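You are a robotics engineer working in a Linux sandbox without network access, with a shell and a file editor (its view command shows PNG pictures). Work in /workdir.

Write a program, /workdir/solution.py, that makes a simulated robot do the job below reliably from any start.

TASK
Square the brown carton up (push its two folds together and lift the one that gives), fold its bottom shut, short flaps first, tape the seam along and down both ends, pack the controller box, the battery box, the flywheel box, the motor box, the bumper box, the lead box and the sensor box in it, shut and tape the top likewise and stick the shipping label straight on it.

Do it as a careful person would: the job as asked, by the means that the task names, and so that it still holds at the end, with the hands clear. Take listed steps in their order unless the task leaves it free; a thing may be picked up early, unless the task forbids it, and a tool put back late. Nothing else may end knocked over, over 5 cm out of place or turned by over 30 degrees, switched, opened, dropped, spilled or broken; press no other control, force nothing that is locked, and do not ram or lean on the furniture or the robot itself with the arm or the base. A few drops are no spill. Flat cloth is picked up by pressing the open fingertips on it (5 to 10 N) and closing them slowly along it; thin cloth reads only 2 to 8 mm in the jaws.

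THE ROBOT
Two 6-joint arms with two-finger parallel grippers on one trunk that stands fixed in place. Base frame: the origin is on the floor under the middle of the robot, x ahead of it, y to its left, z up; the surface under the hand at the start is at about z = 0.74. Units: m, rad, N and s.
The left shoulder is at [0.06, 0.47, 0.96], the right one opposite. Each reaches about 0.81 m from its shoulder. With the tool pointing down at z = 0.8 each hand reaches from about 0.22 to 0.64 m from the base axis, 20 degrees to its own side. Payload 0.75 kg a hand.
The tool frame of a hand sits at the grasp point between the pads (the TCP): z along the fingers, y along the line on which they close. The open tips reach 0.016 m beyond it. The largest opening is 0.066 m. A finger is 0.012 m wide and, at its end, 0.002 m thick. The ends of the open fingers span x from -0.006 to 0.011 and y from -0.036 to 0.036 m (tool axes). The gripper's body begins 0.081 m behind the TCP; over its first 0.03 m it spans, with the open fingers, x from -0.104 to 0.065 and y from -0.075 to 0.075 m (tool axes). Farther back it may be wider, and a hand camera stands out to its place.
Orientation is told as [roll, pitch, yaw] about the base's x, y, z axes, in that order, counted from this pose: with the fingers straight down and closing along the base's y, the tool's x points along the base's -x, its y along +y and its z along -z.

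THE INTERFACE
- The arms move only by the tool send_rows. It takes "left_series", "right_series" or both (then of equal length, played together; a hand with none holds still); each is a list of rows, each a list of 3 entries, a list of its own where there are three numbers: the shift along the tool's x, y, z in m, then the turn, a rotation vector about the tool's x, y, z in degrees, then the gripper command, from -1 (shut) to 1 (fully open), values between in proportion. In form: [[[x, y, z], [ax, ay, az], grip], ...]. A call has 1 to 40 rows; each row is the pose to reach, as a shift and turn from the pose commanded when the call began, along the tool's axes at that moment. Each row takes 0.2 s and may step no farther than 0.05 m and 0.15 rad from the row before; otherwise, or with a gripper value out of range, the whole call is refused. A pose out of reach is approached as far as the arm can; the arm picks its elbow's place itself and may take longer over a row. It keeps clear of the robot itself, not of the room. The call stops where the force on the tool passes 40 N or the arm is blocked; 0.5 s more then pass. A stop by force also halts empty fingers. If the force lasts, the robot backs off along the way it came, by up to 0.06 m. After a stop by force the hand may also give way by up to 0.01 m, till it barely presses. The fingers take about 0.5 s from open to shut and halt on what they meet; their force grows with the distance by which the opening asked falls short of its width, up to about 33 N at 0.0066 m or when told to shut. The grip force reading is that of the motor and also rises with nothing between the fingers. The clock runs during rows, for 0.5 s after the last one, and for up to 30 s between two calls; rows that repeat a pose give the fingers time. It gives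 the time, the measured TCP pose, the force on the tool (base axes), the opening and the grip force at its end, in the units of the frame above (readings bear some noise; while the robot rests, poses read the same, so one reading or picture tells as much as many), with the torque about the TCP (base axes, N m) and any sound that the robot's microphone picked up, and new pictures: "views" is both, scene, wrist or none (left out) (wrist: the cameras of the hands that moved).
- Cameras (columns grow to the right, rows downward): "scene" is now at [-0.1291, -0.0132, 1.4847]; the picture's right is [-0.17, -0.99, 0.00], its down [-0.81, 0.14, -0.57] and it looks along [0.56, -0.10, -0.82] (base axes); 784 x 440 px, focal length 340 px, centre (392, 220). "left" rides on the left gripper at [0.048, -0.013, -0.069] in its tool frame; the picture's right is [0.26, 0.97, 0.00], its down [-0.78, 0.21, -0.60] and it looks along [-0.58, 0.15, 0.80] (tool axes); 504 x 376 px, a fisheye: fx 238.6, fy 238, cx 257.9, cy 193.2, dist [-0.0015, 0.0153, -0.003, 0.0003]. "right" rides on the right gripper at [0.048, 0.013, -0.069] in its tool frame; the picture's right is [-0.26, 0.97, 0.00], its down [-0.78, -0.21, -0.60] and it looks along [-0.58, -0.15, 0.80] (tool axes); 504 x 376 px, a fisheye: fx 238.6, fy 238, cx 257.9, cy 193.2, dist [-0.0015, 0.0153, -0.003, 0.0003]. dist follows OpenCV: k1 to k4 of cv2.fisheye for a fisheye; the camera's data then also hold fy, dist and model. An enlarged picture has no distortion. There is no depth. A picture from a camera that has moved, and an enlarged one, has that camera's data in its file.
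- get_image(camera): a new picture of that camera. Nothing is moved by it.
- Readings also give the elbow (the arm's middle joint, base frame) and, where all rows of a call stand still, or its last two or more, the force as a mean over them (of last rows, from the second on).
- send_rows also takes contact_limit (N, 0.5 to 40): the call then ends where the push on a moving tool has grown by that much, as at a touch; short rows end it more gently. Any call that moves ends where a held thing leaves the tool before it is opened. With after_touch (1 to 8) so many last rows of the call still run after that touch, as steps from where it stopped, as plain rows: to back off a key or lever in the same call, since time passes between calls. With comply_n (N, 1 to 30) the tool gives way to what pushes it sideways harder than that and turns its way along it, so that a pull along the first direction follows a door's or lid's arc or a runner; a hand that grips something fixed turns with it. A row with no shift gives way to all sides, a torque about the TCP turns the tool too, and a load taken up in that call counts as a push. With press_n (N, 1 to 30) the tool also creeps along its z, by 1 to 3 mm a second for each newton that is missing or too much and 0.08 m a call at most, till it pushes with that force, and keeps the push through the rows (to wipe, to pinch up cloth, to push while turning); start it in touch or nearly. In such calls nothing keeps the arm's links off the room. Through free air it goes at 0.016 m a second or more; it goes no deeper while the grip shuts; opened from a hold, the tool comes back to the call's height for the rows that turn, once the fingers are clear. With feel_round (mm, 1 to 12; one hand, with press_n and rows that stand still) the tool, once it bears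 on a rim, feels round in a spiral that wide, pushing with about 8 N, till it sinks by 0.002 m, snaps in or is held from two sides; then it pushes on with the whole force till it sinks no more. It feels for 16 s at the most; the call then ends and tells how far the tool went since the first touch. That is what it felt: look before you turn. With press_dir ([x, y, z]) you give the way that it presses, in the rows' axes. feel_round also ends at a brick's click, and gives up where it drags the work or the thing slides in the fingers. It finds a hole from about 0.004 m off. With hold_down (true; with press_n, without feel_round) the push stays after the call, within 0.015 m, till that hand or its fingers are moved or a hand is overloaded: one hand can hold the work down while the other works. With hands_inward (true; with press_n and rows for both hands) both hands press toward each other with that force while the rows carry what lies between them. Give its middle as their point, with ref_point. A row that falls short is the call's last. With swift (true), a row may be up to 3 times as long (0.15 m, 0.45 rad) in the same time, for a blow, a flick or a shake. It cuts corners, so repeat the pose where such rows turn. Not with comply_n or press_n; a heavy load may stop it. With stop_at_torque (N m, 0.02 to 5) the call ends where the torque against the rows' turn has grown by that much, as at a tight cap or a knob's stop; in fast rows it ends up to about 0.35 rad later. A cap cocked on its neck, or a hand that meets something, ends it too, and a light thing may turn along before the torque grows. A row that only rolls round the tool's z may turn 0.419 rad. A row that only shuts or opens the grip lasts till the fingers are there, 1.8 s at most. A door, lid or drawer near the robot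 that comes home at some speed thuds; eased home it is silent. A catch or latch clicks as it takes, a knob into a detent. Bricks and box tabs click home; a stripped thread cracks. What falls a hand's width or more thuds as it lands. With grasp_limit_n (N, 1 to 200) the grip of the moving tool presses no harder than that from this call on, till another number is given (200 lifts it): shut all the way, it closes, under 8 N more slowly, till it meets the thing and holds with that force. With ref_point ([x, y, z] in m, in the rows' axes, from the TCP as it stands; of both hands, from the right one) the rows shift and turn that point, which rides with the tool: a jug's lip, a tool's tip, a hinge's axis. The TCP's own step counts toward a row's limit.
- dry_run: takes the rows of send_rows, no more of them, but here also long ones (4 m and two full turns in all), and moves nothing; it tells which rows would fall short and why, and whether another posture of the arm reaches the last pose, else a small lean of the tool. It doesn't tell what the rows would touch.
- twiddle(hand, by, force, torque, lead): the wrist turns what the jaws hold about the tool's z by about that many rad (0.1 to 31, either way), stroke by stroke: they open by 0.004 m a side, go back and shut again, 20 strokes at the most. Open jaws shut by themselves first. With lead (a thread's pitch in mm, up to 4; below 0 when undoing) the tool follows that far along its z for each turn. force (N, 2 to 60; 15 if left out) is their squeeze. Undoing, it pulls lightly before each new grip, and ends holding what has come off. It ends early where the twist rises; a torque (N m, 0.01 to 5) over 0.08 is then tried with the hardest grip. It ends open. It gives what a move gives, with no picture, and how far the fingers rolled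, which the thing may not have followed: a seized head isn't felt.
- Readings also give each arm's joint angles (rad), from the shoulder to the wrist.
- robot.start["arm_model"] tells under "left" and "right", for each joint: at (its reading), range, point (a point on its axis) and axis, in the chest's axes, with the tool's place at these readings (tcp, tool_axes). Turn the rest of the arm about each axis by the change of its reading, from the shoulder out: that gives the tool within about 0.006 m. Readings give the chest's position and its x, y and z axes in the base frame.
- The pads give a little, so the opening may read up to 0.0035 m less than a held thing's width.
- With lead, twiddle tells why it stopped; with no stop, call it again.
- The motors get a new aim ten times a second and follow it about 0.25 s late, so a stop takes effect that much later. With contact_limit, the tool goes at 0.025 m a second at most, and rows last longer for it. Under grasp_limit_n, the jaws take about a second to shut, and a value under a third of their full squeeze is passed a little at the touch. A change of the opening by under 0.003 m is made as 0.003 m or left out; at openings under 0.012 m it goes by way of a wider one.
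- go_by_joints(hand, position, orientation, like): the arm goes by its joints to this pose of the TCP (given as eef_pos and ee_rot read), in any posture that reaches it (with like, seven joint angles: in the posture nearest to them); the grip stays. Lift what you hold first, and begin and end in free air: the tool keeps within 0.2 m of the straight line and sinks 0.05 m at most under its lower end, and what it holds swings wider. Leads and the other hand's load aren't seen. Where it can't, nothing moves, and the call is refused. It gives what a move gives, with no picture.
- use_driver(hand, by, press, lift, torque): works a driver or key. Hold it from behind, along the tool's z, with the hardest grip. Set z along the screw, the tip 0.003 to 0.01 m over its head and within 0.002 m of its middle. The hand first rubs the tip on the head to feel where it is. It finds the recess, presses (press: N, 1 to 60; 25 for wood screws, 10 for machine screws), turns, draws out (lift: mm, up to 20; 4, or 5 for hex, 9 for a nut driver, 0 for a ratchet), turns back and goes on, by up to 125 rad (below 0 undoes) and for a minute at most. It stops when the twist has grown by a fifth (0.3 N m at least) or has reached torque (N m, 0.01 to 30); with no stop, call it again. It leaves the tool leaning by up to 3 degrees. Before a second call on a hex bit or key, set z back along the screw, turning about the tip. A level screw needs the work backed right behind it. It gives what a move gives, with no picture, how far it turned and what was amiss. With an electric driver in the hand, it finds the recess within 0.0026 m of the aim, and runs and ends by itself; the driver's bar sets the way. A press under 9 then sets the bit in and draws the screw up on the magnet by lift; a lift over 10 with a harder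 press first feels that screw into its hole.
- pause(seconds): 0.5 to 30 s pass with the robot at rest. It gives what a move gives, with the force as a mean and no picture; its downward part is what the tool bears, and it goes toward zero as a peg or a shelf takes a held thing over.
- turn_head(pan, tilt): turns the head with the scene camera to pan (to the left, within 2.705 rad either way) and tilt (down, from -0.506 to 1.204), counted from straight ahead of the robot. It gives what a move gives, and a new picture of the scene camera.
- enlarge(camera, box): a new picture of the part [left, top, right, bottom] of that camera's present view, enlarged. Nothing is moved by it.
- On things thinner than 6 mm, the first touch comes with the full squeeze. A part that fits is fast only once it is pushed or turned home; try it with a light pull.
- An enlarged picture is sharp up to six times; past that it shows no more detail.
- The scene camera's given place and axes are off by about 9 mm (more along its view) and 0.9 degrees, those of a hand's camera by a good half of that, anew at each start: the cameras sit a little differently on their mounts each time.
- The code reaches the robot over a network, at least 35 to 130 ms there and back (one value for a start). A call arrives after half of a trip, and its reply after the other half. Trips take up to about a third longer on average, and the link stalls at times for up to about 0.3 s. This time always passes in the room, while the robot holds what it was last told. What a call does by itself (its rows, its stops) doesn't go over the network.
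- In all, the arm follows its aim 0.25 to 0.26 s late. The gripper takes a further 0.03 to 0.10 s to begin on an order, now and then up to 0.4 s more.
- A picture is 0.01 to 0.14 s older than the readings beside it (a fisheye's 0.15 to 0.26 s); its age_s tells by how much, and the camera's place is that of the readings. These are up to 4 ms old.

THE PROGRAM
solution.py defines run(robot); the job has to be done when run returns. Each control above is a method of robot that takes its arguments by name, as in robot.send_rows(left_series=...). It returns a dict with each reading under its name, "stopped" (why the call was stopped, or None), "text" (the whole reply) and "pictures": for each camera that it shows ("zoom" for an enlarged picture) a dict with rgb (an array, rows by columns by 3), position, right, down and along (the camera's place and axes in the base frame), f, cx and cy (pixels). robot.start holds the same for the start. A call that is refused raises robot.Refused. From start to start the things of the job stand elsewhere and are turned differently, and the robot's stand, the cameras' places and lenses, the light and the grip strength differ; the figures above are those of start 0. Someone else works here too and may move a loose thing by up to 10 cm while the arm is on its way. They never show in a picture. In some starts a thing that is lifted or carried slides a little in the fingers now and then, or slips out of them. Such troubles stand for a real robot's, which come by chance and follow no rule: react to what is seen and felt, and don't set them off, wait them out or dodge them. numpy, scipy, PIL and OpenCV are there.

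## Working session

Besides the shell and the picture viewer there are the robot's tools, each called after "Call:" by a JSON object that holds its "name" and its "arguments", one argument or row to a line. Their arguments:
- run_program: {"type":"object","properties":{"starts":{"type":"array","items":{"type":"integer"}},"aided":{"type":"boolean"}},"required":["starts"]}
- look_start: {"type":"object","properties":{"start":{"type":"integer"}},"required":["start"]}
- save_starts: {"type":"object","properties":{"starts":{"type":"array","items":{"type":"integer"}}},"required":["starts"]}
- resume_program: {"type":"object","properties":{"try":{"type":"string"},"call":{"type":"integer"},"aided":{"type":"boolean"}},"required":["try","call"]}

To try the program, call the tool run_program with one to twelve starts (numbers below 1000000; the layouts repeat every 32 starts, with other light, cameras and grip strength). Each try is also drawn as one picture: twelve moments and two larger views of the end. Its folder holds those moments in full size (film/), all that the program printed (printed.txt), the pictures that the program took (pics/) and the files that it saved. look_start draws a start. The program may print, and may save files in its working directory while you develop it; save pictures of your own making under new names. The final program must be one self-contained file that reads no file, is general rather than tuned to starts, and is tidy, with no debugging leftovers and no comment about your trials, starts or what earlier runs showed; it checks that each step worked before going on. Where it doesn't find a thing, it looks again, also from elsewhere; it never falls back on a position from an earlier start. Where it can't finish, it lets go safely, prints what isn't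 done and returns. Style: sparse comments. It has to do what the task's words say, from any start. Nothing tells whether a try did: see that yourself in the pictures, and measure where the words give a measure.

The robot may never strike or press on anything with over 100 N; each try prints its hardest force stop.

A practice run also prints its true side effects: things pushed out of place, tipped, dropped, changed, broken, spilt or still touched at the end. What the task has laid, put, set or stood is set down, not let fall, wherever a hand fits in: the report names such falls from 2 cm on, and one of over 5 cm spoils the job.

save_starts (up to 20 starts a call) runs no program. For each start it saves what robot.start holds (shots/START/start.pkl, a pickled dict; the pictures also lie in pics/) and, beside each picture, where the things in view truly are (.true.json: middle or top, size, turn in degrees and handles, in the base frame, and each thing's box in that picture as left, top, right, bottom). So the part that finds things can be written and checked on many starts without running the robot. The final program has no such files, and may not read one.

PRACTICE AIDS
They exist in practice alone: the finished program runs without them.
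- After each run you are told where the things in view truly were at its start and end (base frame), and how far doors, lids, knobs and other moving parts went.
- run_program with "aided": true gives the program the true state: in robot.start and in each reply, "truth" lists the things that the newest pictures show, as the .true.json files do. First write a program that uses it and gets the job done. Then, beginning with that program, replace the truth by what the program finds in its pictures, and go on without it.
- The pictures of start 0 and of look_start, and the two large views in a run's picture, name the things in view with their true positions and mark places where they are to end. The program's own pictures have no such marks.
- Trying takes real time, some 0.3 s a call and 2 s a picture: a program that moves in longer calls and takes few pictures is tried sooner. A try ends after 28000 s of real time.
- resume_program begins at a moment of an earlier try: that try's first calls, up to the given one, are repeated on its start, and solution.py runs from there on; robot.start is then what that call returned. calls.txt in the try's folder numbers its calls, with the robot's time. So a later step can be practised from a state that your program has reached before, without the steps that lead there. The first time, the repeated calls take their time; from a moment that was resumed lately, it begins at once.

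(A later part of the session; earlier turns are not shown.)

```bash
cd /workdir && grep -n "def " src/job2.py | sed -n 1,80p; sed -n '/def recover_gun/,/def put_gun/p' src/job2.py; sed -n '/def put_gun/,+45p' src/job2.py
```

```text
4:    def see_tube(self, shears):
19:    def slide_flat(self):
41:    def touch_table(self, poses):
56:    def open_flat(self, fold, u, force):
69:    def square(self):
82:            def path(h, slide):
113:    def see_carton(self, *states):
124:    def see_flaps(self):
130:    def place(self, carton):
134:    def stands(self):
144:    def stand_up(self, rim=ON_FLAPS):
178:    def drag(self, at, axis, within=0.012):
207:    def plan_shove(self, at, turn):
218:    def shove(self, at, axis, within=0.015):
243:    def approach(self, build, own, cost=None, gap=SHUT):
253:    def crease_short_flaps(self, most):
258:        def path(h, carton, steep):
261:        def bend(first, last, shift=0.008):
265:        def caught():
288:    def turn_flaps(self, plans, first, last):
301:    def turn_one_by_one(self, plans, first):
307:    def let_go(self):
314:    def unhand(self):
321:    def fold_long_flaps(self):
325:        def path(h, carton, *how):
335:    def hold_shut(self, plans):
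353:    def close_bottom(self):
367:    def look_for_gun(self, centre, yaw):
372:    def see_gun(self):
381:    def rate_stroke(self, carton, slant):
385:    def can_tape(self, centre, axis, score=1.5):
395:    def taping_station(self):
409:    def bring_to_tape(self):
415:    def holds_gun(self):
418:    def gun_ways(self, centre, yaw, *ignore):
424:    def take_gun(self):
456:    def recover_gun(self):
471:    def right_gun(self):
507:    def way_home(self, offs):
522:    def put_gun(self, *offs):
547:    def lay_gun_aside(self):
553:    def return_gun(self):
562:    def roll(self, along, up, tilt, inward=0.0, down=0.0):
575:    def roll_strip(self, force):
606:    def see_seam(self):
619:    def taped(self, depth):
630:    def hold_taped(self):
643:    def tape_half(self, shut):
668:    def tape_bottom(self):
671:    def tape_top(self):
674:    def turn_round(self):
681:    def lay_down(self):
711:    def turn_upright(self):
714:    def stow(self):
751:    def lies_in_carton(self, name):
756:    def pack_box(self, name):
766:    def pack(self):
774:    def restage(self, name):
782:    def fold_top(self):
786:        def first(h, carton, lean):
789:        def path(h, carton, lean, *how):
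809:    def close_top(self):
820:    def see_label(self):
830:    def label_ways(self, carton, roll, skew):
834:    def peel_label(self):
862:    def sight_label(self, profile):
868:    def bring_label(self):
887:    def lay_label(self, pitch, *grip):
905:    def dab(self, along, gap=0.034):
910:    def stick_label(self):
931:    def press_label(self):
946:    def stand_clear(self):
950:        def leave(h):
964:    def attempt(self, step):
989:def run(robot):
    def recover_gun(self):
        """Finds the gun where it has fallen, and gets it on its proper side and within reach."""
        rig = self.rig
        rig.arm["right"].carry()
        rig.grip(2, right=OPEN)
        for _ in range(5):
            rig.rest("right")
            if not self.note_fallen_gun(self.eyes.scene(cuboid((0.25, 0.72), (-0.7, -0.1), (TABLE, TABLE + 0.22)))):
                self.search_table(self.note_fallen_gun, "tape gun")
            log("fallen gun", self.gun[0][:2].round(3), round(self.gun[1]), self.gun_rest, [(t["centre"], t["yaw"], t.get("tilt")) for k, t in rig.robot.truth.items() if "gun" in k])  #D
            if self.gun_rest == GUN_RESTS[0] and abs(self.gun[1]) < 50 and self.gun_ways(*self.gun):
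                return
            self.right_gun()
        raise Failed("the tape gun cannot be brought back")

    def right_gun(self):
        """Lifts the gun by its tail, so that it swings down in the loose jaws, and lays it at home the proper way round."""
        rig, roll, arm = self.rig, self.gun_rest[0], self.rig.arm["right"]
        lays = {twist: rig.ranked("right", lambda *how: laying_gun(*self.gun_home, roll, *how),
                                  itertools.product(((34, 34), (44, 24), (32, 4), (24, -4)), [twist + 180 * (roll == 180)], (0, -15, 15, -30, 30)),
                                  lambda leans, _, turn: 0.01 * abs(turn), ("handle", "roll", "table", "leaflet")) for twist in (0, 180)}
        ignore, cost = ("handle", "table", "leaflet"), lambda lean, twist, aside, *lift: 0.003 * abs(lean - 15) + 0.01 * abs(aside)
        grasps = rig.ranked("right", lambda *how: dangling(*self.gun, self.gun_rest, *how),
                            itertools.product(range(-40, 61, 10), [twist for twist in lays if lays[twist]], (0, -15, 15, -28, 28)), cost, ignore)
        how, q = rig.choose("right", lambda *how: dangling(*self.gun, self.gun_rest, *how),
                            [(*how, lift) for how, _ in grasps[:10] for lift in itertools.product((0, 0.12, 0.24), (0, 0.1, 0.2))], cost, ignore)
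        (_, above, grasp, lifted), (laid, start) = dangling(*self.gun, self.gun_rest, *how), lays[how[1]][0]
        *way, down, away = laying_gun(*self.gun_home, roll, *laid)
        log("right_gun", how, laid)  #D
        rig.enter({"right": q}, grasp.gap)
        rig.move(right=above, contact_limit=16)
        rig.settle("right")
        if rig.move(right=grasp, shift=0.005, contact_limit=16):
            rig.move(right=[grasp.moved(gap=SHUT)] * 8, grasp_limit_n=11)
        rep(rig, "tail", "right")  #D
        try:
            if 0.017 < rig.width("right") < 0.045:
                arm.carry([(0, 0, z, 0.05) for z in np.arange(0.04, 0.26, 0.04)], 3.5)
                rig.move(right=lifted.moved(gap=SHUT), shift=0.01)
                snap(self, lifted.p - 0.2 * EZ, 0.3, None)  #D
                rig.travel("right", start, pace=0.4)
                rig.pause(2)
                snap(self, way[0].p - 0.2 * EZ, 0.3, None)  #D
                rig.move(right=[pose.moved(gap=SHUT) for pose in (*way, down)], shift=0.008, turn=0.05)
                snap(self, down.p, 0.3, None)  #D
                above = away
        finally:
            arm.carry()
            rig.move(right=[rig.aim("right").moved(gap=OPEN)] * 4, grasp_limit_n=200)
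        rig.move(right=above.moved(gap=OPEN), shift=0.008)

    def way_home(self, offs):
        """The way to the gun's place; that place is moved to the right by the first of `offs` that leaves room."""
        centre, yaw = self.gun_home
        others = [self.things[name] for name in ("feeder", *self.unpacked) if name in self.things]
        for off, ahead in itertools.product(offs, (0, 0.02, -0.02, -0.04)):
            spot, moved = centre + vec(ahead, -off, 0), bool(off or ahead)
            room = on_table(spot + 0.09 * heading(yaw), yaw, (0.31, 0.13, 0))
            if moved and (spot[1] < self.edges[1] - 1.2 or any(room.gap(other) < 0.005 for other in others)):
                continue
            for way in self.gun_ways(spot, yaw, "feeder", "leaflet"):
                if moved:
                    self.gun_origin, self.gun_home = self.gun_origin or self.gun_home, (spot, yaw)
                return way
        raise Failed("there is no room to lay the tape gun down")

    def put_gun(self, *offs):
    def put_gun(self, *offs):
        """Lays the gun back where it was taken from; if it has slipped out or lies askew, takes it up again."""
        rig = self.rig
        for _ in range(5):
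            if not self.holds_gun():
                self.recover_gun()
                self.take_gun()
            ((raised,), q), offs = self.way_home((*offs, 0, 0.025, 0.05, 0.08, 0.12)), ()
            start, above, near, grasp, _ = gun_path(*self.gun_home, raised)
            rig.travel("right", q, pace=0.7)
            rig.move(right=near.moved(gap=SHUT), shift=0.012)
            rig.settle("right")
            if self.holds_gun():
                rig.move(right=grasp.moved(0.001 * EZ, SHUT), shift=0.004)
                rig.arm["right"].carry()
                rig.grip(2, right=SHUT)
                rig.grip(3, right=grasp.gap)
                rig.move(right=[above, start], shift=0.012)
                rig.rest("right")
                centre, yaw = self.gun_home
                if self.look_for_gun(centre, yaw) and norm(self.gun[0] - centre) < 0.022 and abs(self.gun[1] - yaw) < 15:
                    self.gun_out = False
                    return
        raise Failed("the tape gun cannot be laid back")

    def lay_gun_aside(self):
        """Makes room where the gun hems the carton in."""
        if not (self.gun_origin or self.gun_out or self.label_grip):
            self.take_gun()
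            self.put_gun(0.11, 0.08)

    def return_gun(self):
        if self.gun_origin and not self.gun_out:
            self.take_gun()
        if self.gun_out:
            self.gun_home, self.gun_origin = self.gun_origin or self.gun_home, None
            self.put_gun()
        if self.gun_origin and norm(self.gun[0] - self.gun_origin[0]) > 0.04:
            raise Failed("the tape gun's place is not free")

    def roll(self, along, up, tilt, inward=0.0, down=0.0):
        """Moves the roller; True if tape is heard to come off. The gun's twist in the jaws shows in their opening."""
        rig = self.rig
        self.gun_width = min(self.gun_width, rig.width("right"))
        twist = 0 if down else np.sign(along) * min(4000 * (rig.width("right") - self.gun_width), 15)
        pose = rolling(self.carton, along, up, tilt, inward, down, twist)
```

```bash
cd /workdir && diff <(cat old/src_147/*.py) <(cat src/*.py); sed -n '/def choose/,+25p' src/core.py; sed -n '/^def run/,$p' src/job2.py
```

```text
136c136
< from scipy.optimize import least_squares
---
> from scipy.optimize import least_squares, minimize
957,960c957,961
<     def note_fallen_gun(self, view):
<         centre, yaw, share, rest = view.find_fallen_gun()
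<         if share > 0.27:
<             self.gun, self.gun_rest = (centre, wrap(yaw, 360)), rest
---
>     def note_fallen_gun(self, *views):
>         """Where little of the gun is seen, the right hand's camera adds a look from above."""
>         area, centre, yaw, rest = find_fallen_gun(views, self.things.get("carton", NOWHERE))
>         if area > 0.002:
>             self.gun, self.gun_rest = (centre, yaw), rest
962c963
<             for name, piece in (("handle", handle), ("roll", np.vstack(others))):
---
>             for name, piece in (("handle", handle), ("roll", np.vstack(others[:2]))):
965c966,971
<         return share > 0.27
---
>             if area < 0.01 and len(views) == 1:
>                 with contextlib.suppress(Failed):
>                     above = self.eyes.peer("right", centre + 0.06 * (heading(yaw) + EZ), vec(0.15, 0, -1), 0.35, (0.26, 0.36))
>                     self.rig.rest("right")
>                     return self.note_fallen_gun(*views, above)
>         return area * len(views) > 0.006
1704c1710
<         rig.move(right=above)
---
>         rig.move(right=above, contact_limit=16)
2533c2539
<     """The gun's handle, roll and tape: rolled about the handle, with the nose raised, and with the handle's middle so high."""
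---
>     """The gun's handle, roll, tape, the two faces of its core and its side plate; rolled about the handle, its nose raised."""
2535,2537c2541,2543
<     pieces = GUN[0], disc(0.126, 0.023, 0.054, z), np.vstack([disc(0.176, 0.03, 0.002, z), disc(0.231, -0.04, 0.012, z)])
<     if roll == 180:  # its side plate hides the rest
<         pieces = np.minimum(pieces[0], (0.015, 1, 1)), pieces[1][pieces[1][:, 1] > 0.036], disc(0.231, -0.04, 0.012, z)
---
>     tape = np.vstack([disc(0.176, 0.03, 0.002, z), disc(0.231, -0.04, 0.012, z)])
>     plate = np.array([(0.051, -0.022, 0), (0.051, 0.034, 0), (0.156, 0.032, 0), (0.234, -0.039, 0), (0.227, -0.049, 0)])
>     pieces = GUN[0], disc(0.126, 0.023, 0.054, z), tape, GUN[1], GUN[1] - 0.051 * EZ, plate
2804,2818c2810,2828
<     def find_fallen_gun(self):
<         """The gun in any of the ways in which it can rest: (centre, yaw, share, rest)."""
<         red, fits = np.clip(1.25 * self.likeness(RED), 0, 1), []
<         field = np.maximum(red, self.likeness(TAPE))
<         for rest in GUN_RESTS:
<             shape = fallen_gun(*rest)
<             for spot, yaws in itertools.product(self.blobs(red, 0.005, TABLE + rest[2])[:3], np.arange(0, 360, 10).reshape(6, 6)):
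<                 centre, yaw = self.search(field + red, shape, vec(*spot[:2], TABLE), yaws, 0.06, 0.012)
<                 centre, yaw, share = self.fit(field, shape, *self.search(field, shape, centre, yaw + np.arange(-9, 10, 3), 0.015, 0.005))
<                 for piece, colour in zip(placed(shape, centre, yaw), (red, field)):
<                     inside = piece.mean(0) + np.multiply.outer((0.2, 0.5, 0.8), piece - piece.mean(0)).reshape(-1, 3)
<                     share *= min(1, 0.1 + (np.nan_to_num(self.read(colour, inside), nan=1) > 0.5).mean())
<                 fits.append((centre, yaw, share, rest))
<         log("   fallen", sorted({(float(round(f[2], 2)), f[3][:2]) for f in fits})[-3:])  #D
<         return max(fits, key=lambda f: f[2], default=(None, 0.0, 0.0, None))
---
>     def gun_matcher(self, carton):
>         """A function of the gun's pieces: the area that shows their colours less the area that shows others."""
>         def hull(points):
>             return cv2.convexHull(np.int32(np.clip(8 * self.project(points), -1e5, 1e5)))
> 
>         red, tape = (2 * np.clip(1.25 * self.likeness(hue), 0, 1)[::2, ::2] - 1 for hue in (RED, TAPE))
>         hidden = np.uint8((self.light < 0.3) & (norm(self.hue) < 0.15))[::2, ::2].copy()
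>         hidden = cv2.fillConvexPoly(hidden, hull(carton.corners()), 1, shift=4) > 0
>         red, tape = np.where(hidden, np.maximum(red, 0), red), np.where(hidden, 0, tape)
>         votes = red, tape, -np.maximum(red, tape).clip(0)
> 
>         def match(pieces):
>             *bodies, upper, lower, plate = [(norm(p.mean(0) - self.position), colour, p) for p, colour in zip(pieces, (1, 2, 2, 1, 1, 3))]
>             canvas = np.zeros(red.shape, np.uint8)
>             for _, colour, piece in sorted(bodies, key=lambda b: -b[0]) + ([upper] if upper[0] < lower[0] else [lower, plate]):
>                 cv2.fillConvexPoly(canvas, hull(piece), colour, shift=4)
>             return 4 * sum(vote[canvas == k].sum() for k, vote in enumerate(votes, 1)) / self.scale(pieces[0].mean(0)) ** 2
> 
>         return match
2873a2884,2907
> 
> 
> def find_fallen_gun(views, carton):
>     """The gun in any of the ways in which it can rest: the area per view that bears it out, its centre, yaw and rest."""
>     view, matchers, fits = views[-1], [view.gun_matcher(carton) for view in views], [(0.0, None, 0.0, None)]
>     spots = view.blobs(np.clip(1.25 * view.likeness(RED), 0, 1), 0.005, TABLE + 0.03)[:3]
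>     for rest, spot in itertools.product(GUN_RESTS, spots):
>         shape = fallen_gun(*rest)
> 
>         def misfit(x):
>             return -np.mean([match(placed(shape, vec(x[0], x[1], TABLE), x[2])) for match in matchers])
> 
>         def anchored(yaw, point):
>             offset = rot_z(rad(yaw)) @ point
>             return np.r_[(view.point(view.project(spot), TABLE + offset[2]) - offset)[:2], yaw]
> 
>         reds = [*np.linspace(*shape[0].reshape(2, 4, 3).mean(1), 7)[1:-2], shape[3].mean(0), shape[4].mean(0)]
>         for yaws in np.arange(0, 360, 12).reshape(3, 10):
>             guess = min((anchored(yaw, point) for yaw in yaws for point in reds), key=misfit)
>             simplex = guess + np.vstack([np.zeros(3), np.diag((0.008, 0.008, 6))])
>             result = minimize(misfit, guess, method="Nelder-Mead", options={"initial_simplex": simplex, "maxfev": 60})
>             fits.append((-result.fun, vec(*result.x[:2], TABLE), wrap(result.x[2], 360), rest))
>     log("   fallen", [(round(1e4 * f[0]), round(f[2]), f[3] and f[3][:2]) for f in sorted(fits, key=lambda f: -f[0])[:3]])  #D
>     return max(fits, key=lambda f: f[0])
    def choose(self, h, build, options, cost=None, ignore=()):
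        found = self.ranked(h, build, options, cost, ignore)
        if not found:
            raise Cramped(f"the {h} hand finds no posture for its work")
        return found[0]

    def agree(self, build, shared, own=((),), cost=None, ignore=()):
        """For each hand, the arguments of its path and its first joint angles: one shared option, and one of its own."""
        best, plans = 0.0, None
        for common in shared:
            rated = {}
            for h in HANDS:
                tried = [(*self.rate(h, build(h, *common, *option), (*ignore, OTHER[h])), (*common, *option)) for option in own]
                tried = [(score - (cost(*option) if cost else 0), option, q) for score, q, option in tried if score]
                if not tried:
                    break
                rated[h] = max(tried, key=lambda t: t[0])
            scores = [r[0] for r in rated.values()]
            if len(rated) == 2 and sum(scores) + min(scores) > best:
                best, plans = sum(scores) + min(scores), {h: r[1:] for h, r in rated.items()}
        if plans is None:
            raise Cramped("the two hands find no posture for their work")
        log("agree", round(best / 3, 2), {h: p[0] for h, p in plans.items()})  #D
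        return {h: p[0] for h, p in plans.items()}, {h: p[1] for h, p in plans.items()}

    def both(self, build, **options):
def run(robot):
    job = Job(robot)
    for done, (_, step) in enumerate(STEPS):
        if not job.attempt(step):
            left = [what for what, _ in STEPS[done:]]
            if len(left) > 1 and job.attempt(Job.return_gun):
                left.pop()
            print(f"Not done: {', '.join(left)}.")
            return
    print("The carton is packed, taped and labelled.")
```

```bash
cd /workdir && sed -n 365,455p src/job2.py; sed -n 940,998p src/job2.py; sed -n '/^def dangling/,/^def laying_gun/p' src/paths.py; grep -E "STOP|Trouble|FAIL|fallen gun|right_gun|^tail|DONE|DROPPED|BACK" runs/152_start14[01]/log.txt | cut -c1-200 | tail -42
```

```text
    # -------------------------------------------------------------- tape

    def look_for_gun(self, centre, yaw):
        """With the head's camera or, as the carton may hide the gun from it, with the right hand's."""
        around = on_table(centre + 0.08 * heading(yaw), 0, (0.5, 0.5, 0.06)).corners()
        return self.note_gun(self.eyes.scene(around)) or self.note_gun(self.eyes.hand("right"))

    def see_gun(self):
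        """Looks at the lying tape gun; True if it is where it was."""
        was = self.gun
        if not (was and self.look_for_gun(*was)):
            self.search_table(self.note_gun, "tape gun")
            return False
        cmp_gun(self.rig, *self.gun, 1)  #D
        return norm(self.gun[0] - was[0]) < 0.008 and abs(self.gun[1] - was[1]) < 5

    def rate_stroke(self, carton, slant):
        path = [rolling(carton, *place) for part in tape_stroke(carton, slant) for place in part]
        return self.rig.rate("right", path, ("carton", "handle", "roll", "table", "left"), [1])

    def can_tape(self, centre, axis, score=1.5):
        rig, arm, carton = self.rig, self.rig.arm["right"], Carton(centre, axis, self.carton.rim, CLOSED)
        self.things["carton"] = carton.block()
        arm.carry(*GUN_LOAD)
        can = self.rate_stroke(carton, 28)[0] > score and rig.rate("left", [straddling(carton)], ("carton", "right"))[0] > score
        arm.carry()
        can = can and bool(self.gun_ways(*self.gun))
        self.place(self.carton)
        return can

    def taping_station(self):
        """The place nearest to the usual one where the carton can be taped, with the gun and the feeder where they are."""
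        self.see_gun()
        (at, axis), offs = self.station("tape"), cuboid(range(-2, 5), range(-2, 7), range(-2, 3))
        places = [(at + 0.013 * off * (1, 1, 0), axis + 3 * off[2]) for off in sorted(offs, key=norm)]
        for play in (1, 0.5, 0):
            for centre, turned in places:
                if (min(tool.distance(centre) for tool in self.tools()) > 0.17 and self.can_tape(centre, turned, 1.75)
                        and all(self.can_tape(centre + play * 0.01 * way, turned + play * 3 * turn)
                                for way, turn in ((EX, 1), (-EX, -1), (EY, 1), (-EY, -1)))):
                    log("station", centre, turned, play)  #D
                    return centre, turned
        raise Cramped("there is no room for taping the carton")

    def bring_to_tape(self):
        """Moves the carton till the arms can tape it."""
        for within in (0.012, 0.008, 0.006):
            if not self.can_tape(self.carton.centre, self.carton.axis, 1.65):
                (self.drag if self.carton.angles[1] < 30 else self.shove)(*self.taping_station(), within)

    def holds_gun(self):
        return 0.017 < self.rig.width("right") < 0.032

    def gun_ways(self, centre, yaw, *ignore):
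        """Ways down to the gun's place, if possible with the wrist bent as it is for taping."""
        ways = (self.rig.ranked("right", lambda raised: gun_path(centre, yaw, raised), [(0,), (10,), (20,), (30,)],
                                lambda raised: 0.002 * raised, ("handle", "roll", "table", "left", *ignore), [wrist]) for wrist in (1, 0))
        return next(filter(None, ways), [])

    def take_gun(self):
        rig = self.rig
        for _ in range(6):
            self.see_gun()
            ways = self.gun_ways(*self.gun)
            if not ways:
                break
            (raised,), q = ways[0]
            rig.enter({"right": q}, 0.056)
            centre, yaw = self.gun
            if not self.see_gun():
                continue
            start, above, _, grasp, lifted = gun_path(centre, yaw, raised)
            rig.move(right=above)
            rig.settle("right")
            if rig.move(right=grasp, shift=0.008):
                rig.grip(3, right=SHUT)
            rep(rig, "gun", "right")  #D
            if self.holds_gun():
                if not (self.gun_out or self.gun_home and norm(centre - self.gun_home[0]) < 0.025):
                    self.gun_home = centre, yaw
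                self.gun_out, self.gun_width = True, rig.width("right")
                rig.arm["right"].carry(*GUN_LOAD)
                rig.move(right=lifted.moved(gap=SHUT), shift=0.012)
                if self.holds_gun():
                    del self.things["handle"], self.things["roll"]
                    return
                self.recover_gun()
            else:
                rig.move(right=[grasp, start])
        raise Failed("the tape gun cannot be taken up")

        _, yaw, share = self.sight_label([(-0.057, 0), (0.057, 0)])
        if share < 0.55 or abs(yaw - self.carton.axis) > 6:
            raise Failed("the label does not lie flat and straight on the carton")

    # -------------------------------------------------------------- troubles

    def stand_clear(self):
        """Puts down what the hands hold and takes them out of the way, as far as that can be done."""
        rig = self.rig

        def leave(h):
            if rig.clearance(h, rig.joints(h)[None])[0] < 0.01:
                if not len(rig.arm[h].load):
                    rig.grip(2, **{h: max(rig.width(h), 0.03)})
                rig.withdraw(h)

        self.holding = False
        for h in HANDS:
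            rig.arm[h].lose(rig.joints(h))
        for action in 2 * (lambda: leave("right"), lambda: leave("left"), lambda: self.held and self.put(),
                           lambda: self.gun_out and self.put_gun(), lambda: rig.rest("left"), lambda: rig.rest("right")):
                action()

    def attempt(self, step):
        """Does a step, starting it afresh after a trouble; True if it got done."""
        self.cramped = False
        for tries in range(4):
            try:
                if self.cramped and tries > 1:
                    self.lay_gun_aside()
                step(self)
                return True
            except Exception as trouble:
                log(f"FAIL #{self.rig.robot.n}", ">".join(f"{f.name}:{f.lineno}" for f in traceback.extract_tb(trouble.__traceback__)[1:]), repr(trouble))  #D
                print(f"Trouble: {trouble}.")
                self.cramped = isinstance(trouble, Cramped)
                self.stand_clear()
        return False


STEPS = (("calibrating the cameras", Job.calibrate), ("finding the things", Job.survey), ("making room", Job.clear),
         ("squaring the carton", Job.square), ("standing it up", Job.stand_up),
         ("shutting and taping its bottom", Job.tape_bottom), ("turning it round", Job.turn_round), ("taping the other end", Job.tape_bottom),
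         ("laying it down", Job.lay_down), ("standing it upright", Job.turn_upright), ("packing the boxes", Job.pack),
         ("shutting and taping its top", Job.tape_top), ("turning it round", Job.turn_round), ("taping the other end", Job.tape_top),
         ("sticking the label on", Job.stick_label), ("pressing it down", Job.press_label), ("laying the tape gun back", Job.return_gun))


def run(robot):
    job = Job(robot)
    for done, (_, step) in enumerate(STEPS):
        if not job.attempt(step):
            left = [what for what, _ in STEPS[done:]]
            if len(left) > 1 and job.attempt(Job.return_gun):
                left.pop()
            print(f"Not done: {', '.join(left)}.")
            return
    print("The carton is packed, taped and labelled.")
def dangling(centre, yaw, rest, lean, twist, aside, *lift):
    """Down to the gun's tail, and up, toward its nose and toward the robot, till the gun hangs from it."""
    tail = centre + rest[2] * EZ + 0.036 * leaning(heading(yaw), 90 - rest[1])
    grasp = by_the_tail(tail, yaw, lean, twist, aside)
    path = [grasp.moved(0.06 * EZ - 0.07 * grasp.R[:, 2]), grasp.moved(0.02 * EZ - 0.025 * grasp.R[:, 2]), grasp]
    return path + [grasp.moved((TABLE + 0.4 - tail[2]) * EZ + ahead * heading(yaw) - back * EX) for ahead, back in lift]


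def laying_gun(centre, yaw, roll, leans, twist, turn):
runs/152_start140/log.txt:BACK ([0.419, -0.395, 0.769], [0.337, -0.443, 0.769], 20.0, 0) t 1038.5
runs/152_start140/log.txt:DROPPED 0.7 ([0.511, -0.374, 0.982], [0.535, -0.435, 1.051], 111.0, 89)
runs/152_start140/log.txt:fallen gun [ 0.634 -0.664] 106 (270, 20, 0.032) [([0.604, -0.581, 0.789], 104.0, 90)]
runs/152_start140/log.txt:right_gun (-10, 180, -15, (0, 0.2)) ((32, 4), 180, 15)
runs/152_start140/log.txt:tail #502 t=1094 r tip[ 0.648 -0.699  0.751] e[ 2. -1.  0.] r[ 0. -0. -1.] F[-4.  2.  2.] w37.4
runs/152_start140/log.txt:fallen gun [ 0.378 -0.472] 13 (0, 0, 0.029) [([0.457, -0.44, 0.769], 12.0, 0)]
runs/152_start140/log.txt:BACK ([0.42, -0.395, 0.769], [0.338, -0.443, 0.769], 20.0, 0) t 1182.5
runs/152_start140/log.txt:DROPPED 0.45 ([0.472, -0.356, 0.975], [0.467, -0.433, 1.031], 81.0, 66)
runs/152_start140/log.txt:fallen gun [ 0.356 -0.536] -52 (0, 0, 0.029) [([0.418, -0.6, 0.769], -54.0, 0)]
runs/152_start140/log.txt:right_gun (10, 0, 0, (0, 0)) ((32, 4), 0, 0)
runs/152_start140/log.txt:tail #569 t=1242 r tip[ 0.333 -0.51   0.758] e[-2. -0. -1.] r[ 0.  0. -0.] F[-1. -1.  1.] w22.3
runs/152_start140/log.txt:fallen gun [ 0.355 -0.443] 13 (0, 0, 0.029) [([0.435, -0.41, 0.769], 11.0, 0)]
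runs/152_start140/log.txt:BACK ([0.421, -0.396, 0.769], [0.339, -0.444, 0.769], 19.0, 0) t 1316.3
runs/152_start140/log.txt:DROPPED 0.9 ([0.474, -0.42, 0.767], [0.455, -0.513, 0.761], 89.0, 176)
runs/152_start140/log.txt:fallen gun [ 0.458 -0.507] 87 (180, 4, 0.022) [([0.474, -0.42, 0.767], 89.0, 176)]
runs/152_start140/log.txt:right_gun (10, 180, 0, (0.12, 0.1)) ((32, 4), 360, 0)
runs/152_start140/log.txt:tail #634 t=1382 r tip[ 0.454 -0.539  0.747] e[-2.  2. -2.] r[0. 0. 0.] F[ 1. -0.  4.] w22.0
runs/152_start140/log.txt:fallen gun [ 0.342 -0.446] 12 (0, 0, 0.029) [([0.423, -0.414, 0.769], 11.0, 0)]
runs/152_start140/log.txt:BACK ([0.422, -0.394, 0.769], [0.339, -0.441, 0.769], 19.0, 0) t 1465.5
runs/152_start140/log.txt:DONE
runs/152_start141/log.txt:DROPPED 0.8 ([0.549, -0.414, 0.789], [0.6, -0.492, 0.772], 123.0, 90)
runs/152_start141/log.txt:fallen gun [ 0.601 -0.485] 123 (270, 20, 0.032) [([0.549, -0.414, 0.789], 123.0, 90)]
runs/152_start141/log.txt:right_gun (-10, 180, 0, (0, 0.1)) ((32, 4), 180, 30)
runs/152_start141/log.txt:tail #338 t=743 r tip[ 0.623 -0.516  0.752] e[ 3. -1.  2.] r[-0. -0. -0.] F[-1. -1.  5.] w34.4
runs/152_start141/log.txt:fallen gun [ 0.432 -0.481] 3 (0, 0, 0.029) [([0.516, -0.464, 0.769], 2.0, 0)]
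runs/152_start141/log.txt:BACK ([0.489, -0.439, 0.769], [0.394, -0.442, 0.769], -9.0, 0) t 832.1
runs/152_start141/log.txt:DROPPED 0.55 ([0.507, -0.363, 0.983], [0.494, -0.437, 1.041], 80.0, 90)
runs/152_start141/log.txt:fallen gun [ 0.331 -0.639] -9 (0, 0, 0.029) [([0.417, -0.64, 0.769], -10.0, 0)]
runs/152_start141/log.txt:BACK ([0.482, -0.44, 0.769], [0.387, -0.441, 0.769], -10.0, 0) t 908.9
runs/152_start141/log.txt:DROPPED 1.0 ([0.522, -0.374, 0.769], [0.524, -0.469, 0.769], 80.0, 0)
runs/152_start141/log.txt:fallen gun [ 0.528 -0.461] 83 (0, 0, 0.029) [([0.522, -0.374, 0.769], 80.0, 0)]
runs/152_start141/log.txt:right_gun (20, 180, 0, (0, 0.1)) ((32, 4), 180, -15)
runs/152_start141/log.txt:tail #455 t=966 r tip[ 0.523 -0.492  0.758] e[-0.  1. -2.] r[0. 0. 0.] F[-3. -1.  4.] w22.0
runs/152_start141/log.txt:fallen gun [ 0.402 -0.442] -27 (0, 0, 0.029) [([0.484, -0.471, 0.769], -28.0, 0)]
runs/152_start141/log.txt:BACK ([0.487, -0.439, 0.769], [0.392, -0.442, 0.769], -9.0, 0) t 1068.2
runs/152_start141/log.txt:DROPPED 0.7 ([0.514, -0.446, 0.789], [0.516, -0.54, 0.772], 91.0, 90)
runs/152_start141/log.txt:fallen gun [ 0.522 -0.534] 92 (270, 20, 0.032) [([0.514, -0.446, 0.789], 91.0, 90)]
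runs/152_start141/log.txt:right_gun (10, 180, 0, (0.12, 0.1)) ((32, 4), 180, 30)
runs/152_start141/log.txt:tail #526 t=1128 r tip[ 0.524 -0.565  0.748] e[ 0.  1. -2.] r[ 0. -0. -0.] F[-2. -1.  4.] w34.0
runs/152_start141/log.txt:fallen gun [ 0.42  -0.481] 2 (0, 0, 0.029) [([0.505, -0.464, 0.769], 1.0, 0)]
runs/152_start141/log.txt:BACK ([0.486, -0.44, 0.769], [0.391, -0.443, 0.769], -9.0, 0) t 1211.1
runs/152_start141/log.txt:DONE
```

```bash
cd /workdir && grep -n -B8 -A3 "fallen gun \[ 0.435 -1.051" runs/152_start136/log.txt | cut -c1-220; grep -n -B8 -A3 "fallen gun \[ 0.469 -1.036" runs/152_start140/log.txt | cut -c1-220; sed -n '/def note_fallen_gun/,+22p;/def search_table/,+22p' src/job.py; sed -n '/def blobs/,+22p' src/see.py; ls runs/152_start136/pics | tail -60 | head -40
```

```text
175-   carton [ 0.38  -0.106] 121 (90, 90, 90, 90) share 0.93 err [-1.  3.] 0 tilt None bb90 bw88 fb90 lb93 lw92 rb94 rw92
176-   gun share 1.00 (array([5., 3.]), 1)
177-   gun share 1.00 (array([5., 3.]), 1)
178-gun #574 t=1187 r tip[ 0.474 -0.55   0.751] e[ 0.  1. -1.] r[0. 0. 0.] F[-5.  0.  4.] w21.7
179-DROPPED 0.45 ([0.511, -0.423, 0.978], [0.489, -0.502, 1.027], 72.0, 80)
180-   #583 go_by_joints: heard: thud
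181-   fallen [(92, -57, (180, 4)), (91, -57, (180, 4)), (0, 0, None)]
182-   fallen [(70, 124, (0, 0)), (67, -57, (180, 4)), (67, -58, (180, 4))]
183:fallen gun [ 0.435 -1.051] 124 (0, 0, 0.029) [([0.47, -0.589, 0.767], -57.0, 176)]
184-FAIL #588 drop:2903>put_gun:2289>recover_gun:2230>right_gun:2242>choose:504 Cramped('the right hand finds no posture for its work')
185-   fallen [(92, -57, (180, 4)), (92, -57, (180, 4)), (0, 0, None)]
186-   fallen [(70, -57, (180, 4)), (70, -57, (180, 4)), (0, 0, None)]
118-   carton [ 0.405 -0.141] 127 (90, 90, 90, 90) share 0.83 err [-2.  2.] 0 tilt None bb90 bw88 fb90 lb94 lw92 rb94 rw92
119-   gun share 1.00 (array([8., 1.]), 3)
120-   gun share 1.00 (array([8., 1.]), 3)
121-gun #342 t=742 r tip[ 0.389 -0.425  0.752] e[3. 0. 0.] r[-0. -0. -0.] F[-3. -2.  2.] w22.0
122-DROPPED 0.55 ([0.487, -0.369, 0.981], [0.499, -0.438, 1.046], 98.0, 84)
123-   #352 go_by_joints: heard: thud
124-   fallen [(78, -49, (180, 4)), (78, -50, (180, 4)), (32, -150, (0, 0))]
125-   fallen [(84, 128, (90, 8)), (60, -50, (180, 4)), (60, -50, (180, 4))]
126:fallen gun [ 0.469 -1.036] 128 (90, 8, 0.02) [([0.516, -0.558, 0.767], -49.0, 176)]
127-FAIL #357 drop:2903>put_gun:2289>recover_gun:2230>right_gun:2242>choose:504 Cramped('the right hand finds no posture for its work')
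128-   fallen [(78, -49, (180, 4)), (77, -50, (180, 4)), (31, -170, (180, 4))]
129-   fallen [(60, -50, (180, 4)), (59, -49, (180, 4)), (4, -164, (0, 0))]
    def note_fallen_gun(self, *views):
        """Where little of the gun is seen, the right hand's camera adds a look from above."""
        area, centre, yaw, rest = find_fallen_gun(views, self.things.get("carton", NOWHERE))
        if area > 0.002:
            self.gun, self.gun_rest = (centre, yaw), rest
            handle, *others = fallen_gun(*rest)
            for name, piece in (("handle", handle), ("roll", np.vstack(others[:2]))):
                low, high = piece.min(0) * (1, 1, 0), piece.max(0)
                self.things[name] = on_table(centre + rot_z(rad(yaw)) @ (low + high) * (0.5, 0.5, 0), yaw, high - low)
            if area < 0.01 and len(views) == 1:
                with contextlib.suppress(Failed):
                    above = self.eyes.peer("right", centre + 0.06 * (heading(yaw) + EZ), vec(0.15, 0, -1), 0.35, (0.26, 0.36))
                    self.rig.rest("right")
                    return self.note_fallen_gun(*views, above)
        return area * len(views) > 0.006

    def note_label(self, view):
        centre, yaw, share = view.find_label(self.label)
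        if share > 0.5:
            self.label = centre, yaw
            self.things["feeder"] = on_table(centre + 0.013 * heading(yaw + 90), yaw, (0.135, 0.155, 0.085))
        return share > 0.5

    def search_table(self, found, what):
        """Looks all over the table, with the arms out of the way and then with the hands' cameras."""
        self.unhand()
        self.rig.rest(*HANDS)
        for y in (0.3, -0.05, -0.4):
            if found(self.eyes.scene(cuboid((0.22, 0.8), (y - 0.33, y + 0.33), (TABLE,)))):
                return
        for h, x, y in (("left", 0.45, 0.3), ("left", 0.55, 0.05), ("right", 0.55, -0.15), ("right", 0.45, -0.4)):
            seen = found(self.eyes.peer(h, vec(x, y, TABLE), vec(0.2, 0, -1), 0.4, (0.25, 0.38)))
            self.rig.rest(h)
            if seen:
                return
        raise Failed(f"the {what} is not to be seen")

    def seek_lost(self):
        for name in self.unpacked:
            if self.things[name] is NOWHERE and not (self.held and name == self.held[1]):
                self.search_table(lambda view: self.spot_box(view, name), name + " box")

    def seek_box(self, name):
        self.things[name] = NOWHERE
        self.see_boxes()
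        self.seek_lost()
    def blobs(self, field, area, z):
        """Middles of the patches of a field that are about as large as an area, the largest first."""
        size = 1 + 2 * int(0.005 * self.scale(vec(0.45, 0, TABLE)))
        mask = cv2.morphologyEx((field > 0.6).astype(np.uint8), cv2.MORPH_CLOSE, np.ones((size, size), np.uint8))
        stats, middles = cv2.connectedComponentsWithStats(mask)[2:]
        found = [(n, self.point(middle + 0.5, z)) for n, middle in zip(stats[1:, 4], middles[1:]) if n > 15]
        found = [(n / self.scale(p) ** 2 / area, p) for n, p in found if 0.2 < p[0] < 0.85 and -0.8 < p[1] < 0.75]
        return [p for n, p in sorted(found, key=lambda f: -f[0]) if 0.12 < n < 8]

    def find_box(self, name, near=None, floor=TABLE, cover=()):
        """The box as a Block, on whichever face it lies, and how well it fits. With no place to go by, it must be in full view."""
        size, field, best = BOXES[name][0], self.box_field(name), (None, 0.0)
        spots = [near] if near is not None else [
            spot for spot in self.blobs(field, size[0] * size[1], floor + 0.015)
            if all(block.distance(np.linspace(spot, self.position, 100)).min() > 0 for block in cover)]
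        for order in ((0, 1, 2), (0, 2, 1), (1, 2, 0)):
            x, y, z = (size[k] for k in order)
            shape = [CORNERS * (x, y, z) / 2]
            for spot in spots[:6]:
                spot = vec(*spot[:2], floor + z / 2)
                centre, yaw, share = self.fit(field, shape, *self.search(field, shape, spot, range(0, 180, 12), 0.024, 0.004))
                inside = self.read(field, centre + cuboid(*[np.linspace(-0.45, 0.45, 6)] * 3) * (x, y, z) @ rot_z(rad(yaw)).T)
                filled = (inside if near is None else np.nan_to_num(inside)).mean() > 0.4
619_zoom.json
619_zoom.png
620_zoom.json
620_zoom.png
621_zoom.json
621_zoom.png
625_zoom.json
625_zoom.png
636_zoom.json
636_zoom.png
640_zoom.json
640_zoom.png
642_right.json
642_right.png
647_zoom.json
647_zoom.png
649_right.json
649_right.png
658_zoom.json
658_zoom.png
663_zoom.json
663_zoom.png
666_zoom.json
666_zoom.png
670_zoom.json
670_zoom.png
671_zoom.json
671_zoom.png
676_zoom.json
676_zoom.png
691_zoom.json
691_zoom.png
694_zoom.json
694_zoom.png
695_zoom.json
695_zoom.png
699_zoom.json
699_zoom.png
711_zoom.json
711_zoom.png
```

```bash
cd /workdir && ls runs/152_start136/pics | grep -E "^58" ; ls runs/152_start140/pics | grep -E "^35"; sed -n '/def scale/,+6p;/def project/,+16p' src/see.py; cat /tmp/t.py | head -50
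```

```text
582_zoom.json
582_zoom.png
587_zoom.json
587_zoom.png
    def project(self, points):
        pic, d = self.picture, (points - self.position) @ self.axes
        if pic.get("model") == "fisheye":
            r = norm(d[..., :2]) + 1e-12
            t = np.arctan2(r, d[..., 2])
            scale = t * np.polyval([*pic["dist"][::-1], 1], t * t) / r
        else:
            scale = 1 / np.maximum(d[..., 2], 1e-3)
        return d[..., :2] * scale[..., None] * (pic["f"], pic.get("fy", pic["f"])) + (pic["cx"], pic["cy"])

    def point(self, pixel, z):
        """Where the ray of a pixel comes to the height z."""
        pic = self.picture
        d = (pixel - vec(pic["cx"], pic["cy"])) / pic["f"] + 1e-9
        ray = self.axes @ vec(*d, norm(d) / np.tan(norm(d)) if pic.get("model") == "fisheye" else 1)
        return self.position + ray * (z - self.position[2]) / ray[2]

    def scale(self, point):
        return self.picture["f"] / norm(point - self.position)

    @staticmethod
    def sample(image, pixels, outside=np.nan):
        return map_coordinates(image, [pixels[..., 1] - 0.5, pixels[..., 0] - 0.5], order=1, cval=outside)

exec(open('off.py').read())
import os
log=print
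S={'112_start10':['930','951','1055'],'113_start10':['1057','1101','1188','1230','1266'],'149_start128':['523','552','873'],'151_start128':['527','531','532','533','759']}
import glob
ims=[]
for r,ns in S.items():
    j=loadck('runs/149_start128/turn_round1.ck') if '128' in r else loadck(sorted(glob.glob(f'runs/{r}/*.ck'),key=os.path.getmtime)[-1] if '149' in r or '_start10' in r else f'runs/{r}/tape_top1.ck')
    for n in ns:
        v=sview(j,f'runs/{r}/pics/{n}_zoom.png'); t=time.time()
        c=j.carton; 
        if '128' in r: c=Carton((0.39,-0.135),124,c.rim,CLOSED)
        blk=Carton(c.centre,c.axis,c.rim,CLOSED).block()
        s,c,y,rest=find_fallen_gun([v],blk); print(r,n,c is not None and c[:2].round(3),round(y),rest,round(time.time()-t,1))
        im=v.picture['rgb'].copy()
        for p in (placed(fallen_gun(*rest),c,y) if rest else []): cv2.polylines(im,[cv2.convexHull(np.int32(v.project(p)))],True,(0,255,0),1)
        cv2.polylines(im,[cv2.convexHull(np.int32(v.project(blk.corners())))],True,(0,0,255),1)
        ims.append(im[40:440,60:700])
sheet(ims,4,340,'../tmp/m.png')
```

```bash
cd /workdir && ls runs/152_start136/pics | grep png | tr '\n' ' ' | cut -c1-2500; echo; sed -n 578,592p runs/152_start136/calls.txt | cut -c1-150; sed -n '/def peer/,+25p' src/see.py src/job.py src/core.py
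```

```text
000_left.png 000_right.png 000_scene.png 006_scene.png 007_scene.png 008_zoom.png 012_left.png 016_left.png 019_left.png 021_left.png 029_left.png 032_left.png 038_left.png 040_left.png 050_right.png 052_right.png 055_right.png 058_right.png 061_right.png 068_right.png 072_right.png 075_right.png 080_zoom.png 082_scene.png 083_zoom.png 084_zoom.png 085_zoom.png 086_zoom.png 089_left.png 110_left.png 130_left.png 155_right.png 182_left.png 207_scene.png 208_zoom.png 209_zoom.png 210_zoom.png 211_zoom.png 212_zoom.png 216_zoom.png 222_zoom.png 227_zoom.png 260_zoom.png 261_zoom.png 268_zoom.png 281_zoom.png 282_zoom.png 283_zoom.png 284_zoom.png 288_zoom.png 301_zoom.png 302_zoom.png 305_zoom.png 314_zoom.png 315_zoom.png 322_zoom.png 346_zoom.png 347_zoom.png 351_zoom.png 399_zoom.png 402_zoom.png 403_zoom.png 405_right.png 407_zoom.png 408_zoom.png 413_zoom.png 423_zoom.png 428_zoom.png 439_zoom.png 443_zoom.png 447_zoom.png 451_zoom.png 452_zoom.png 457_zoom.png 474_zoom.png 475_zoom.png 476_zoom.png 477_zoom.png 481_zoom.png 492_zoom.png 498_zoom.png 510_zoom.png 514_zoom.png 519_zoom.png 523_zoom.png 524_zoom.png 528_zoom.png 542_zoom.png 543_zoom.png 544_zoom.png 545_zoom.png 549_zoom.png 563_zoom.png 568_zoom.png 570_right.png 582_zoom.png 587_zoom.png 590_zoom.png 595_zoom.png 596_zoom.png 601_zoom.png 618_zoom.png 619_zoom.png 620_zoom.png 621_zoom.png 625_zoom.png 636_zoom.png 640_zoom.png 642_right.png 647_zoom.png 649_right.png 658_zoom.png 663_zoom.png 666_zoom.png 670_zoom.png 671_zoom.png 676_zoom.png 691_zoom.png 694_zoom.png 695_zoom.png 699_zoom.png 711_zoom.png 716_zoom.png 718_right.png 726_zoom.png 731_zoom.png 734_zoom.png 738_zoom.png 739_zoom.png 743_zoom.png 759_zoom.png 760_zoom.png 

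578 1203.3 s send_rows
579 1205.7 s send_rows
580 1207.2 s pause
581 1207.3 s enlarge
582 1208.3 s send_rows
583 1210.3 s go_by_joints
584 1212.3 s go_by_joints
585 1212.3 s enlarge
586 1215.2 s send_rows
587 1216.0 s send_rows
588 1217.6 s send_rows
589 1220.8 s send_rows
590 1221.9 s send_rows
591 1222.7 s go_by_joints
592 1222.8 s enlarge
    def peer(self, h, target, direction, spread=0.3, distances=(0.16, 0.3)):
        Q = self.postures(h, target, direction, spread, distances)
        self.rig.travel(h, Q[np.argmin(norm(Q - REST))])
        return self.hand(h)

    def viewpoints(self, h, target, count):
        """Postures that show the target and tell the most about the arm's errors."""
        Q = self.postures(h, target, vec(0.3, 0.45 * SIDE[h], -1), (0.6, 0.65, 0), (0.27, 0.38))
        errors = np.array([np.hstack([jacobian(h, q), np.eye(6)[:, :3], np.kron(np.eye(2), fk(h, q)[1])]) for q in Q])
        gains = errors.swapaxes(1, 2) @ (errors / np.repeat((0.002, 0.005), 3)[:, None] ** 2)
        known, chosen = np.diag(ARM_ERRORS ** -2), []
        for _ in range(count):
            i = np.argmax(np.linalg.slogdet(known + gains)[1])
            known, gains[i] = known + gains[i], 0
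            chosen.append(Q[i])
        return sorted(chosen, key=lambda q: (q[4] < 0, q[5]))

    def calibrate(self, shots, centre, yaw):
        """Fits the errors of both arms and of all cameras to views (camera, joint angles, View) of the flat carton."""
        spread = np.r_[np.repeat((0.007, 0.012), 3), 0.05, 0.05, 5, ARM_ERRORS, ARM_ERRORS]
        x = np.zeros(len(spread))

        def unpack(x):
            e = x * spread
            return e[:6], (centre + vec(e[6], e[7], 0), yaw + e[8]), {h: np.split(a, (6, 9)) for h, a in zip(HANDS, np.split(e[9:], 2))}
```

```bash
cd /workdir && cat off.py | head -60; ls runs/152_start137/*.ck; sed -n '/^def by_the_tail/,/^def dangling/p;/^def laying_gun/,+16p' src/paths.py; sed -n '/def rate(/,/def choose/p' src/core.py
```

```text
exec(open('/workdir/plan1.py').read().split("if __name__")[0])
import zlib
log=lambda *a: None
def loadck(f):
    n,name,truth,st=pickle.loads(zlib.decompress(open(f,'rb').read())); r=types.SimpleNamespace(n=n,truth=truth); return thaw(st,{},r)
def why(g,h,path,ignore=()):
    path=densify(path); arm=g.arm[h]; out=[]
    gap=max(arm.gap if a.gap is None else a.gap for a in path)
    for q in arm.postures(path[:1])[:,0]:
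        Q=arm.track(path,q); m=np.nan_to_num(np.minimum(Q-LIMITS[:,0],LIMITS[:,1]-Q),nan=-9); i,k=np.unravel_index(m.argmin(),m.shape)
        c=g.clearance(h,np.nan_to_num(Q),(*ignore,OTHER[h]),gap)
        out.append(f"m{m.min():.2f}(j{k}@{i}/{len(Q)}) el{np.nanmin(Q[:,2]):.2f} w{np.nanmin(np.abs(Q[:,4])):.2f}@{np.nanargmin(np.abs(Q[:,4])) if np.isfinite(Q[:,4]).any() else -1} c{c.min()*1000:.0f}@{c.argmin()}")
    return " | ".join(out)
def sview(j,f):
    p=load(f); return View(p,*Eyes.scene_camera(p,j.eyes.error),j.eyes.white['scene'])
def overlay(v,field,pieces,reach=.004):
    im=np.clip(v.picture['rgb']*1.4,0,255).astype(np.uint8).copy(); P,A=v.outline(pieces,.006); good,n,t=v.edges(field,P,A,reach*v.scale(P[0]))
    for p,g in zip(v.project(P),good): cv2.circle(im,(int(p[0]),int(p[1])),1,(0,255,0) if g else (255,0,255),-1)
    return im
def grey(f): return np.dstack([np.where(np.isnan(f),0,f*255),np.nan_to_num(f)*255,np.where(np.isnan(f),160,f*255)]).astype(np.uint8)
runs/152_start137/calibrate.ck
runs/152_start137/clear.ck
runs/152_start137/square.ck
runs/152_start137/stand_up.ck
runs/152_start137/survey.ck
runs/152_start137/tape_bottom1.ck
def by_the_tail(tail, yaw, lean, twist, aside=0):
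    R = expm(rad(aside) * heading(yaw)) @ leant(-heading(yaw), lean, twist)
    return Pose(tail - R @ PAD, R, OPEN)


def dangling(centre, yaw, rest, lean, twist, aside, *lift):
def laying_gun(centre, yaw, roll, leans, twist, turn):
    """The hanging gun's nose goes down first; if it then stands on edge, it is tipped toward its proper side."""
    yaw, side = yaw + turn, {90: 1, 270: -1}.get(roll, 0)
    nose, height = centre + 0.245 * heading(yaw), 0.022 if side else 0.029
    path = [by_the_tail(nose + np.cos(angle) * (height * EZ - 0.28 * heading(yaw)) + 0.28 * np.sin(angle) * EZ, yaw, lean, twist)
            for lean, angle in np.linspace((leans[0], np.pi / 2), (leans[1], 0), 10)]
    tipped = Pose(path[-1].p + 0.033 * side * heading(yaw + 90) + 0.02 * abs(side) * EZ, expm(-rad(50) * side * heading(yaw)) @ path[-1].R, OPEN)
    return [path[0].moved(0.09 * EZ), *path, tipped, tipped.moved(0.04 * EZ - 0.07 * tipped.R[:, 2])]


def rolling(carton, along, up, tilt, inward=0.0, down=0.0, twist=0.0):
    """The gun over the seam: its roller's place, its handle's angle from the axis, its push, and its twist in the jaws."""
    t, w = carton.out(LEFT), carton.out(NEAR)
    axes = frame(w, x=-t * np.cos(rad(tilt)) - EZ * np.sin(rad(tilt)))
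    push = -np.sign(along) * inward * t - down * EZ
    return Pose(carton.at(along, 0, up) + 0.0014 * push + axes @ rot_z(-rad(twist)) @ (GUN_GRIP - ROLLER), axes @ GUN_TOOL, SHUT, push)

    def rate(self, h, path, ignore=(), wrists=(0, 1)):
        """How well the arm can follow a path (0: not at all), and the joint angles to begin it with."""
        arm, best = self.arm[h], (0.0, None)
        if not margin(arm.postures(path)).max(0).min() > 0.03:
            return best
        path = densify(path)
        gap = max(arm.gap if a.gap is None else a.gap for a in path)
        for q in arm.postures(path[:1])[wrists, 0]:
            Q = arm.track(path, q)
            joints = min(margin(Q).min() - 0.03, Q[:, 2].min() - 0.4, 0.3)
            wrist = min(np.abs(Q[:, 4]).min() - 0.1, 0.9 - np.abs(np.diff(Q, axis=0)).max(initial=0), 0.3)
            room = min(20 * self.clearance(h, Q, ignore, gap).min(), 0.3) if joints > 0 and wrist > 0 else 0
            if room > 0:
                score = 1 + np.sqrt(0.3 * vec(joints, wrist, room)).sum() - 0.005 * np.abs(q - arm.want).sum()
                best = max(best, (score, q), key=lambda b: b[0])
        return best

    def ranked(self, h, build, options, cost=None, ignore=(), wrists=(0, 1)):
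        """(option, first joint angles) for the options whose paths the arm can follow, the best first."""
        rated = [(*self.rate(h, build(*option), ignore, wrists), option) for option in options]
        rated = [(score - (cost(*option) if cost else 0), option, q) for score, q, option in rated if score]
        return [(option, q) for _, option, q in sorted(rated, key=lambda r: -r[0])]

    def choose(self, h, build, options, cost=None, ignore=()):
```

```bash
cd /workdir && ls runs/152_start137/ runs/152_start137/film | head -60
```

```text
runs/152_start137/:
cal.dat
calibrate.ck
calls.txt
clear.ck
film
film.png
log.txt
pics
printed.txt
solution.py
square.ck
stand_up.ck
survey.ck
tape_bottom1.ck

runs/152_start137/film:
00_0s.png
01_35s.png
02_81s.png
03_113s.png
04_161s.png
05_215s.png
06_286s.png
07_403s.png
08_563s.png
09_661s.png
10_777s.png
11_884s.png
```

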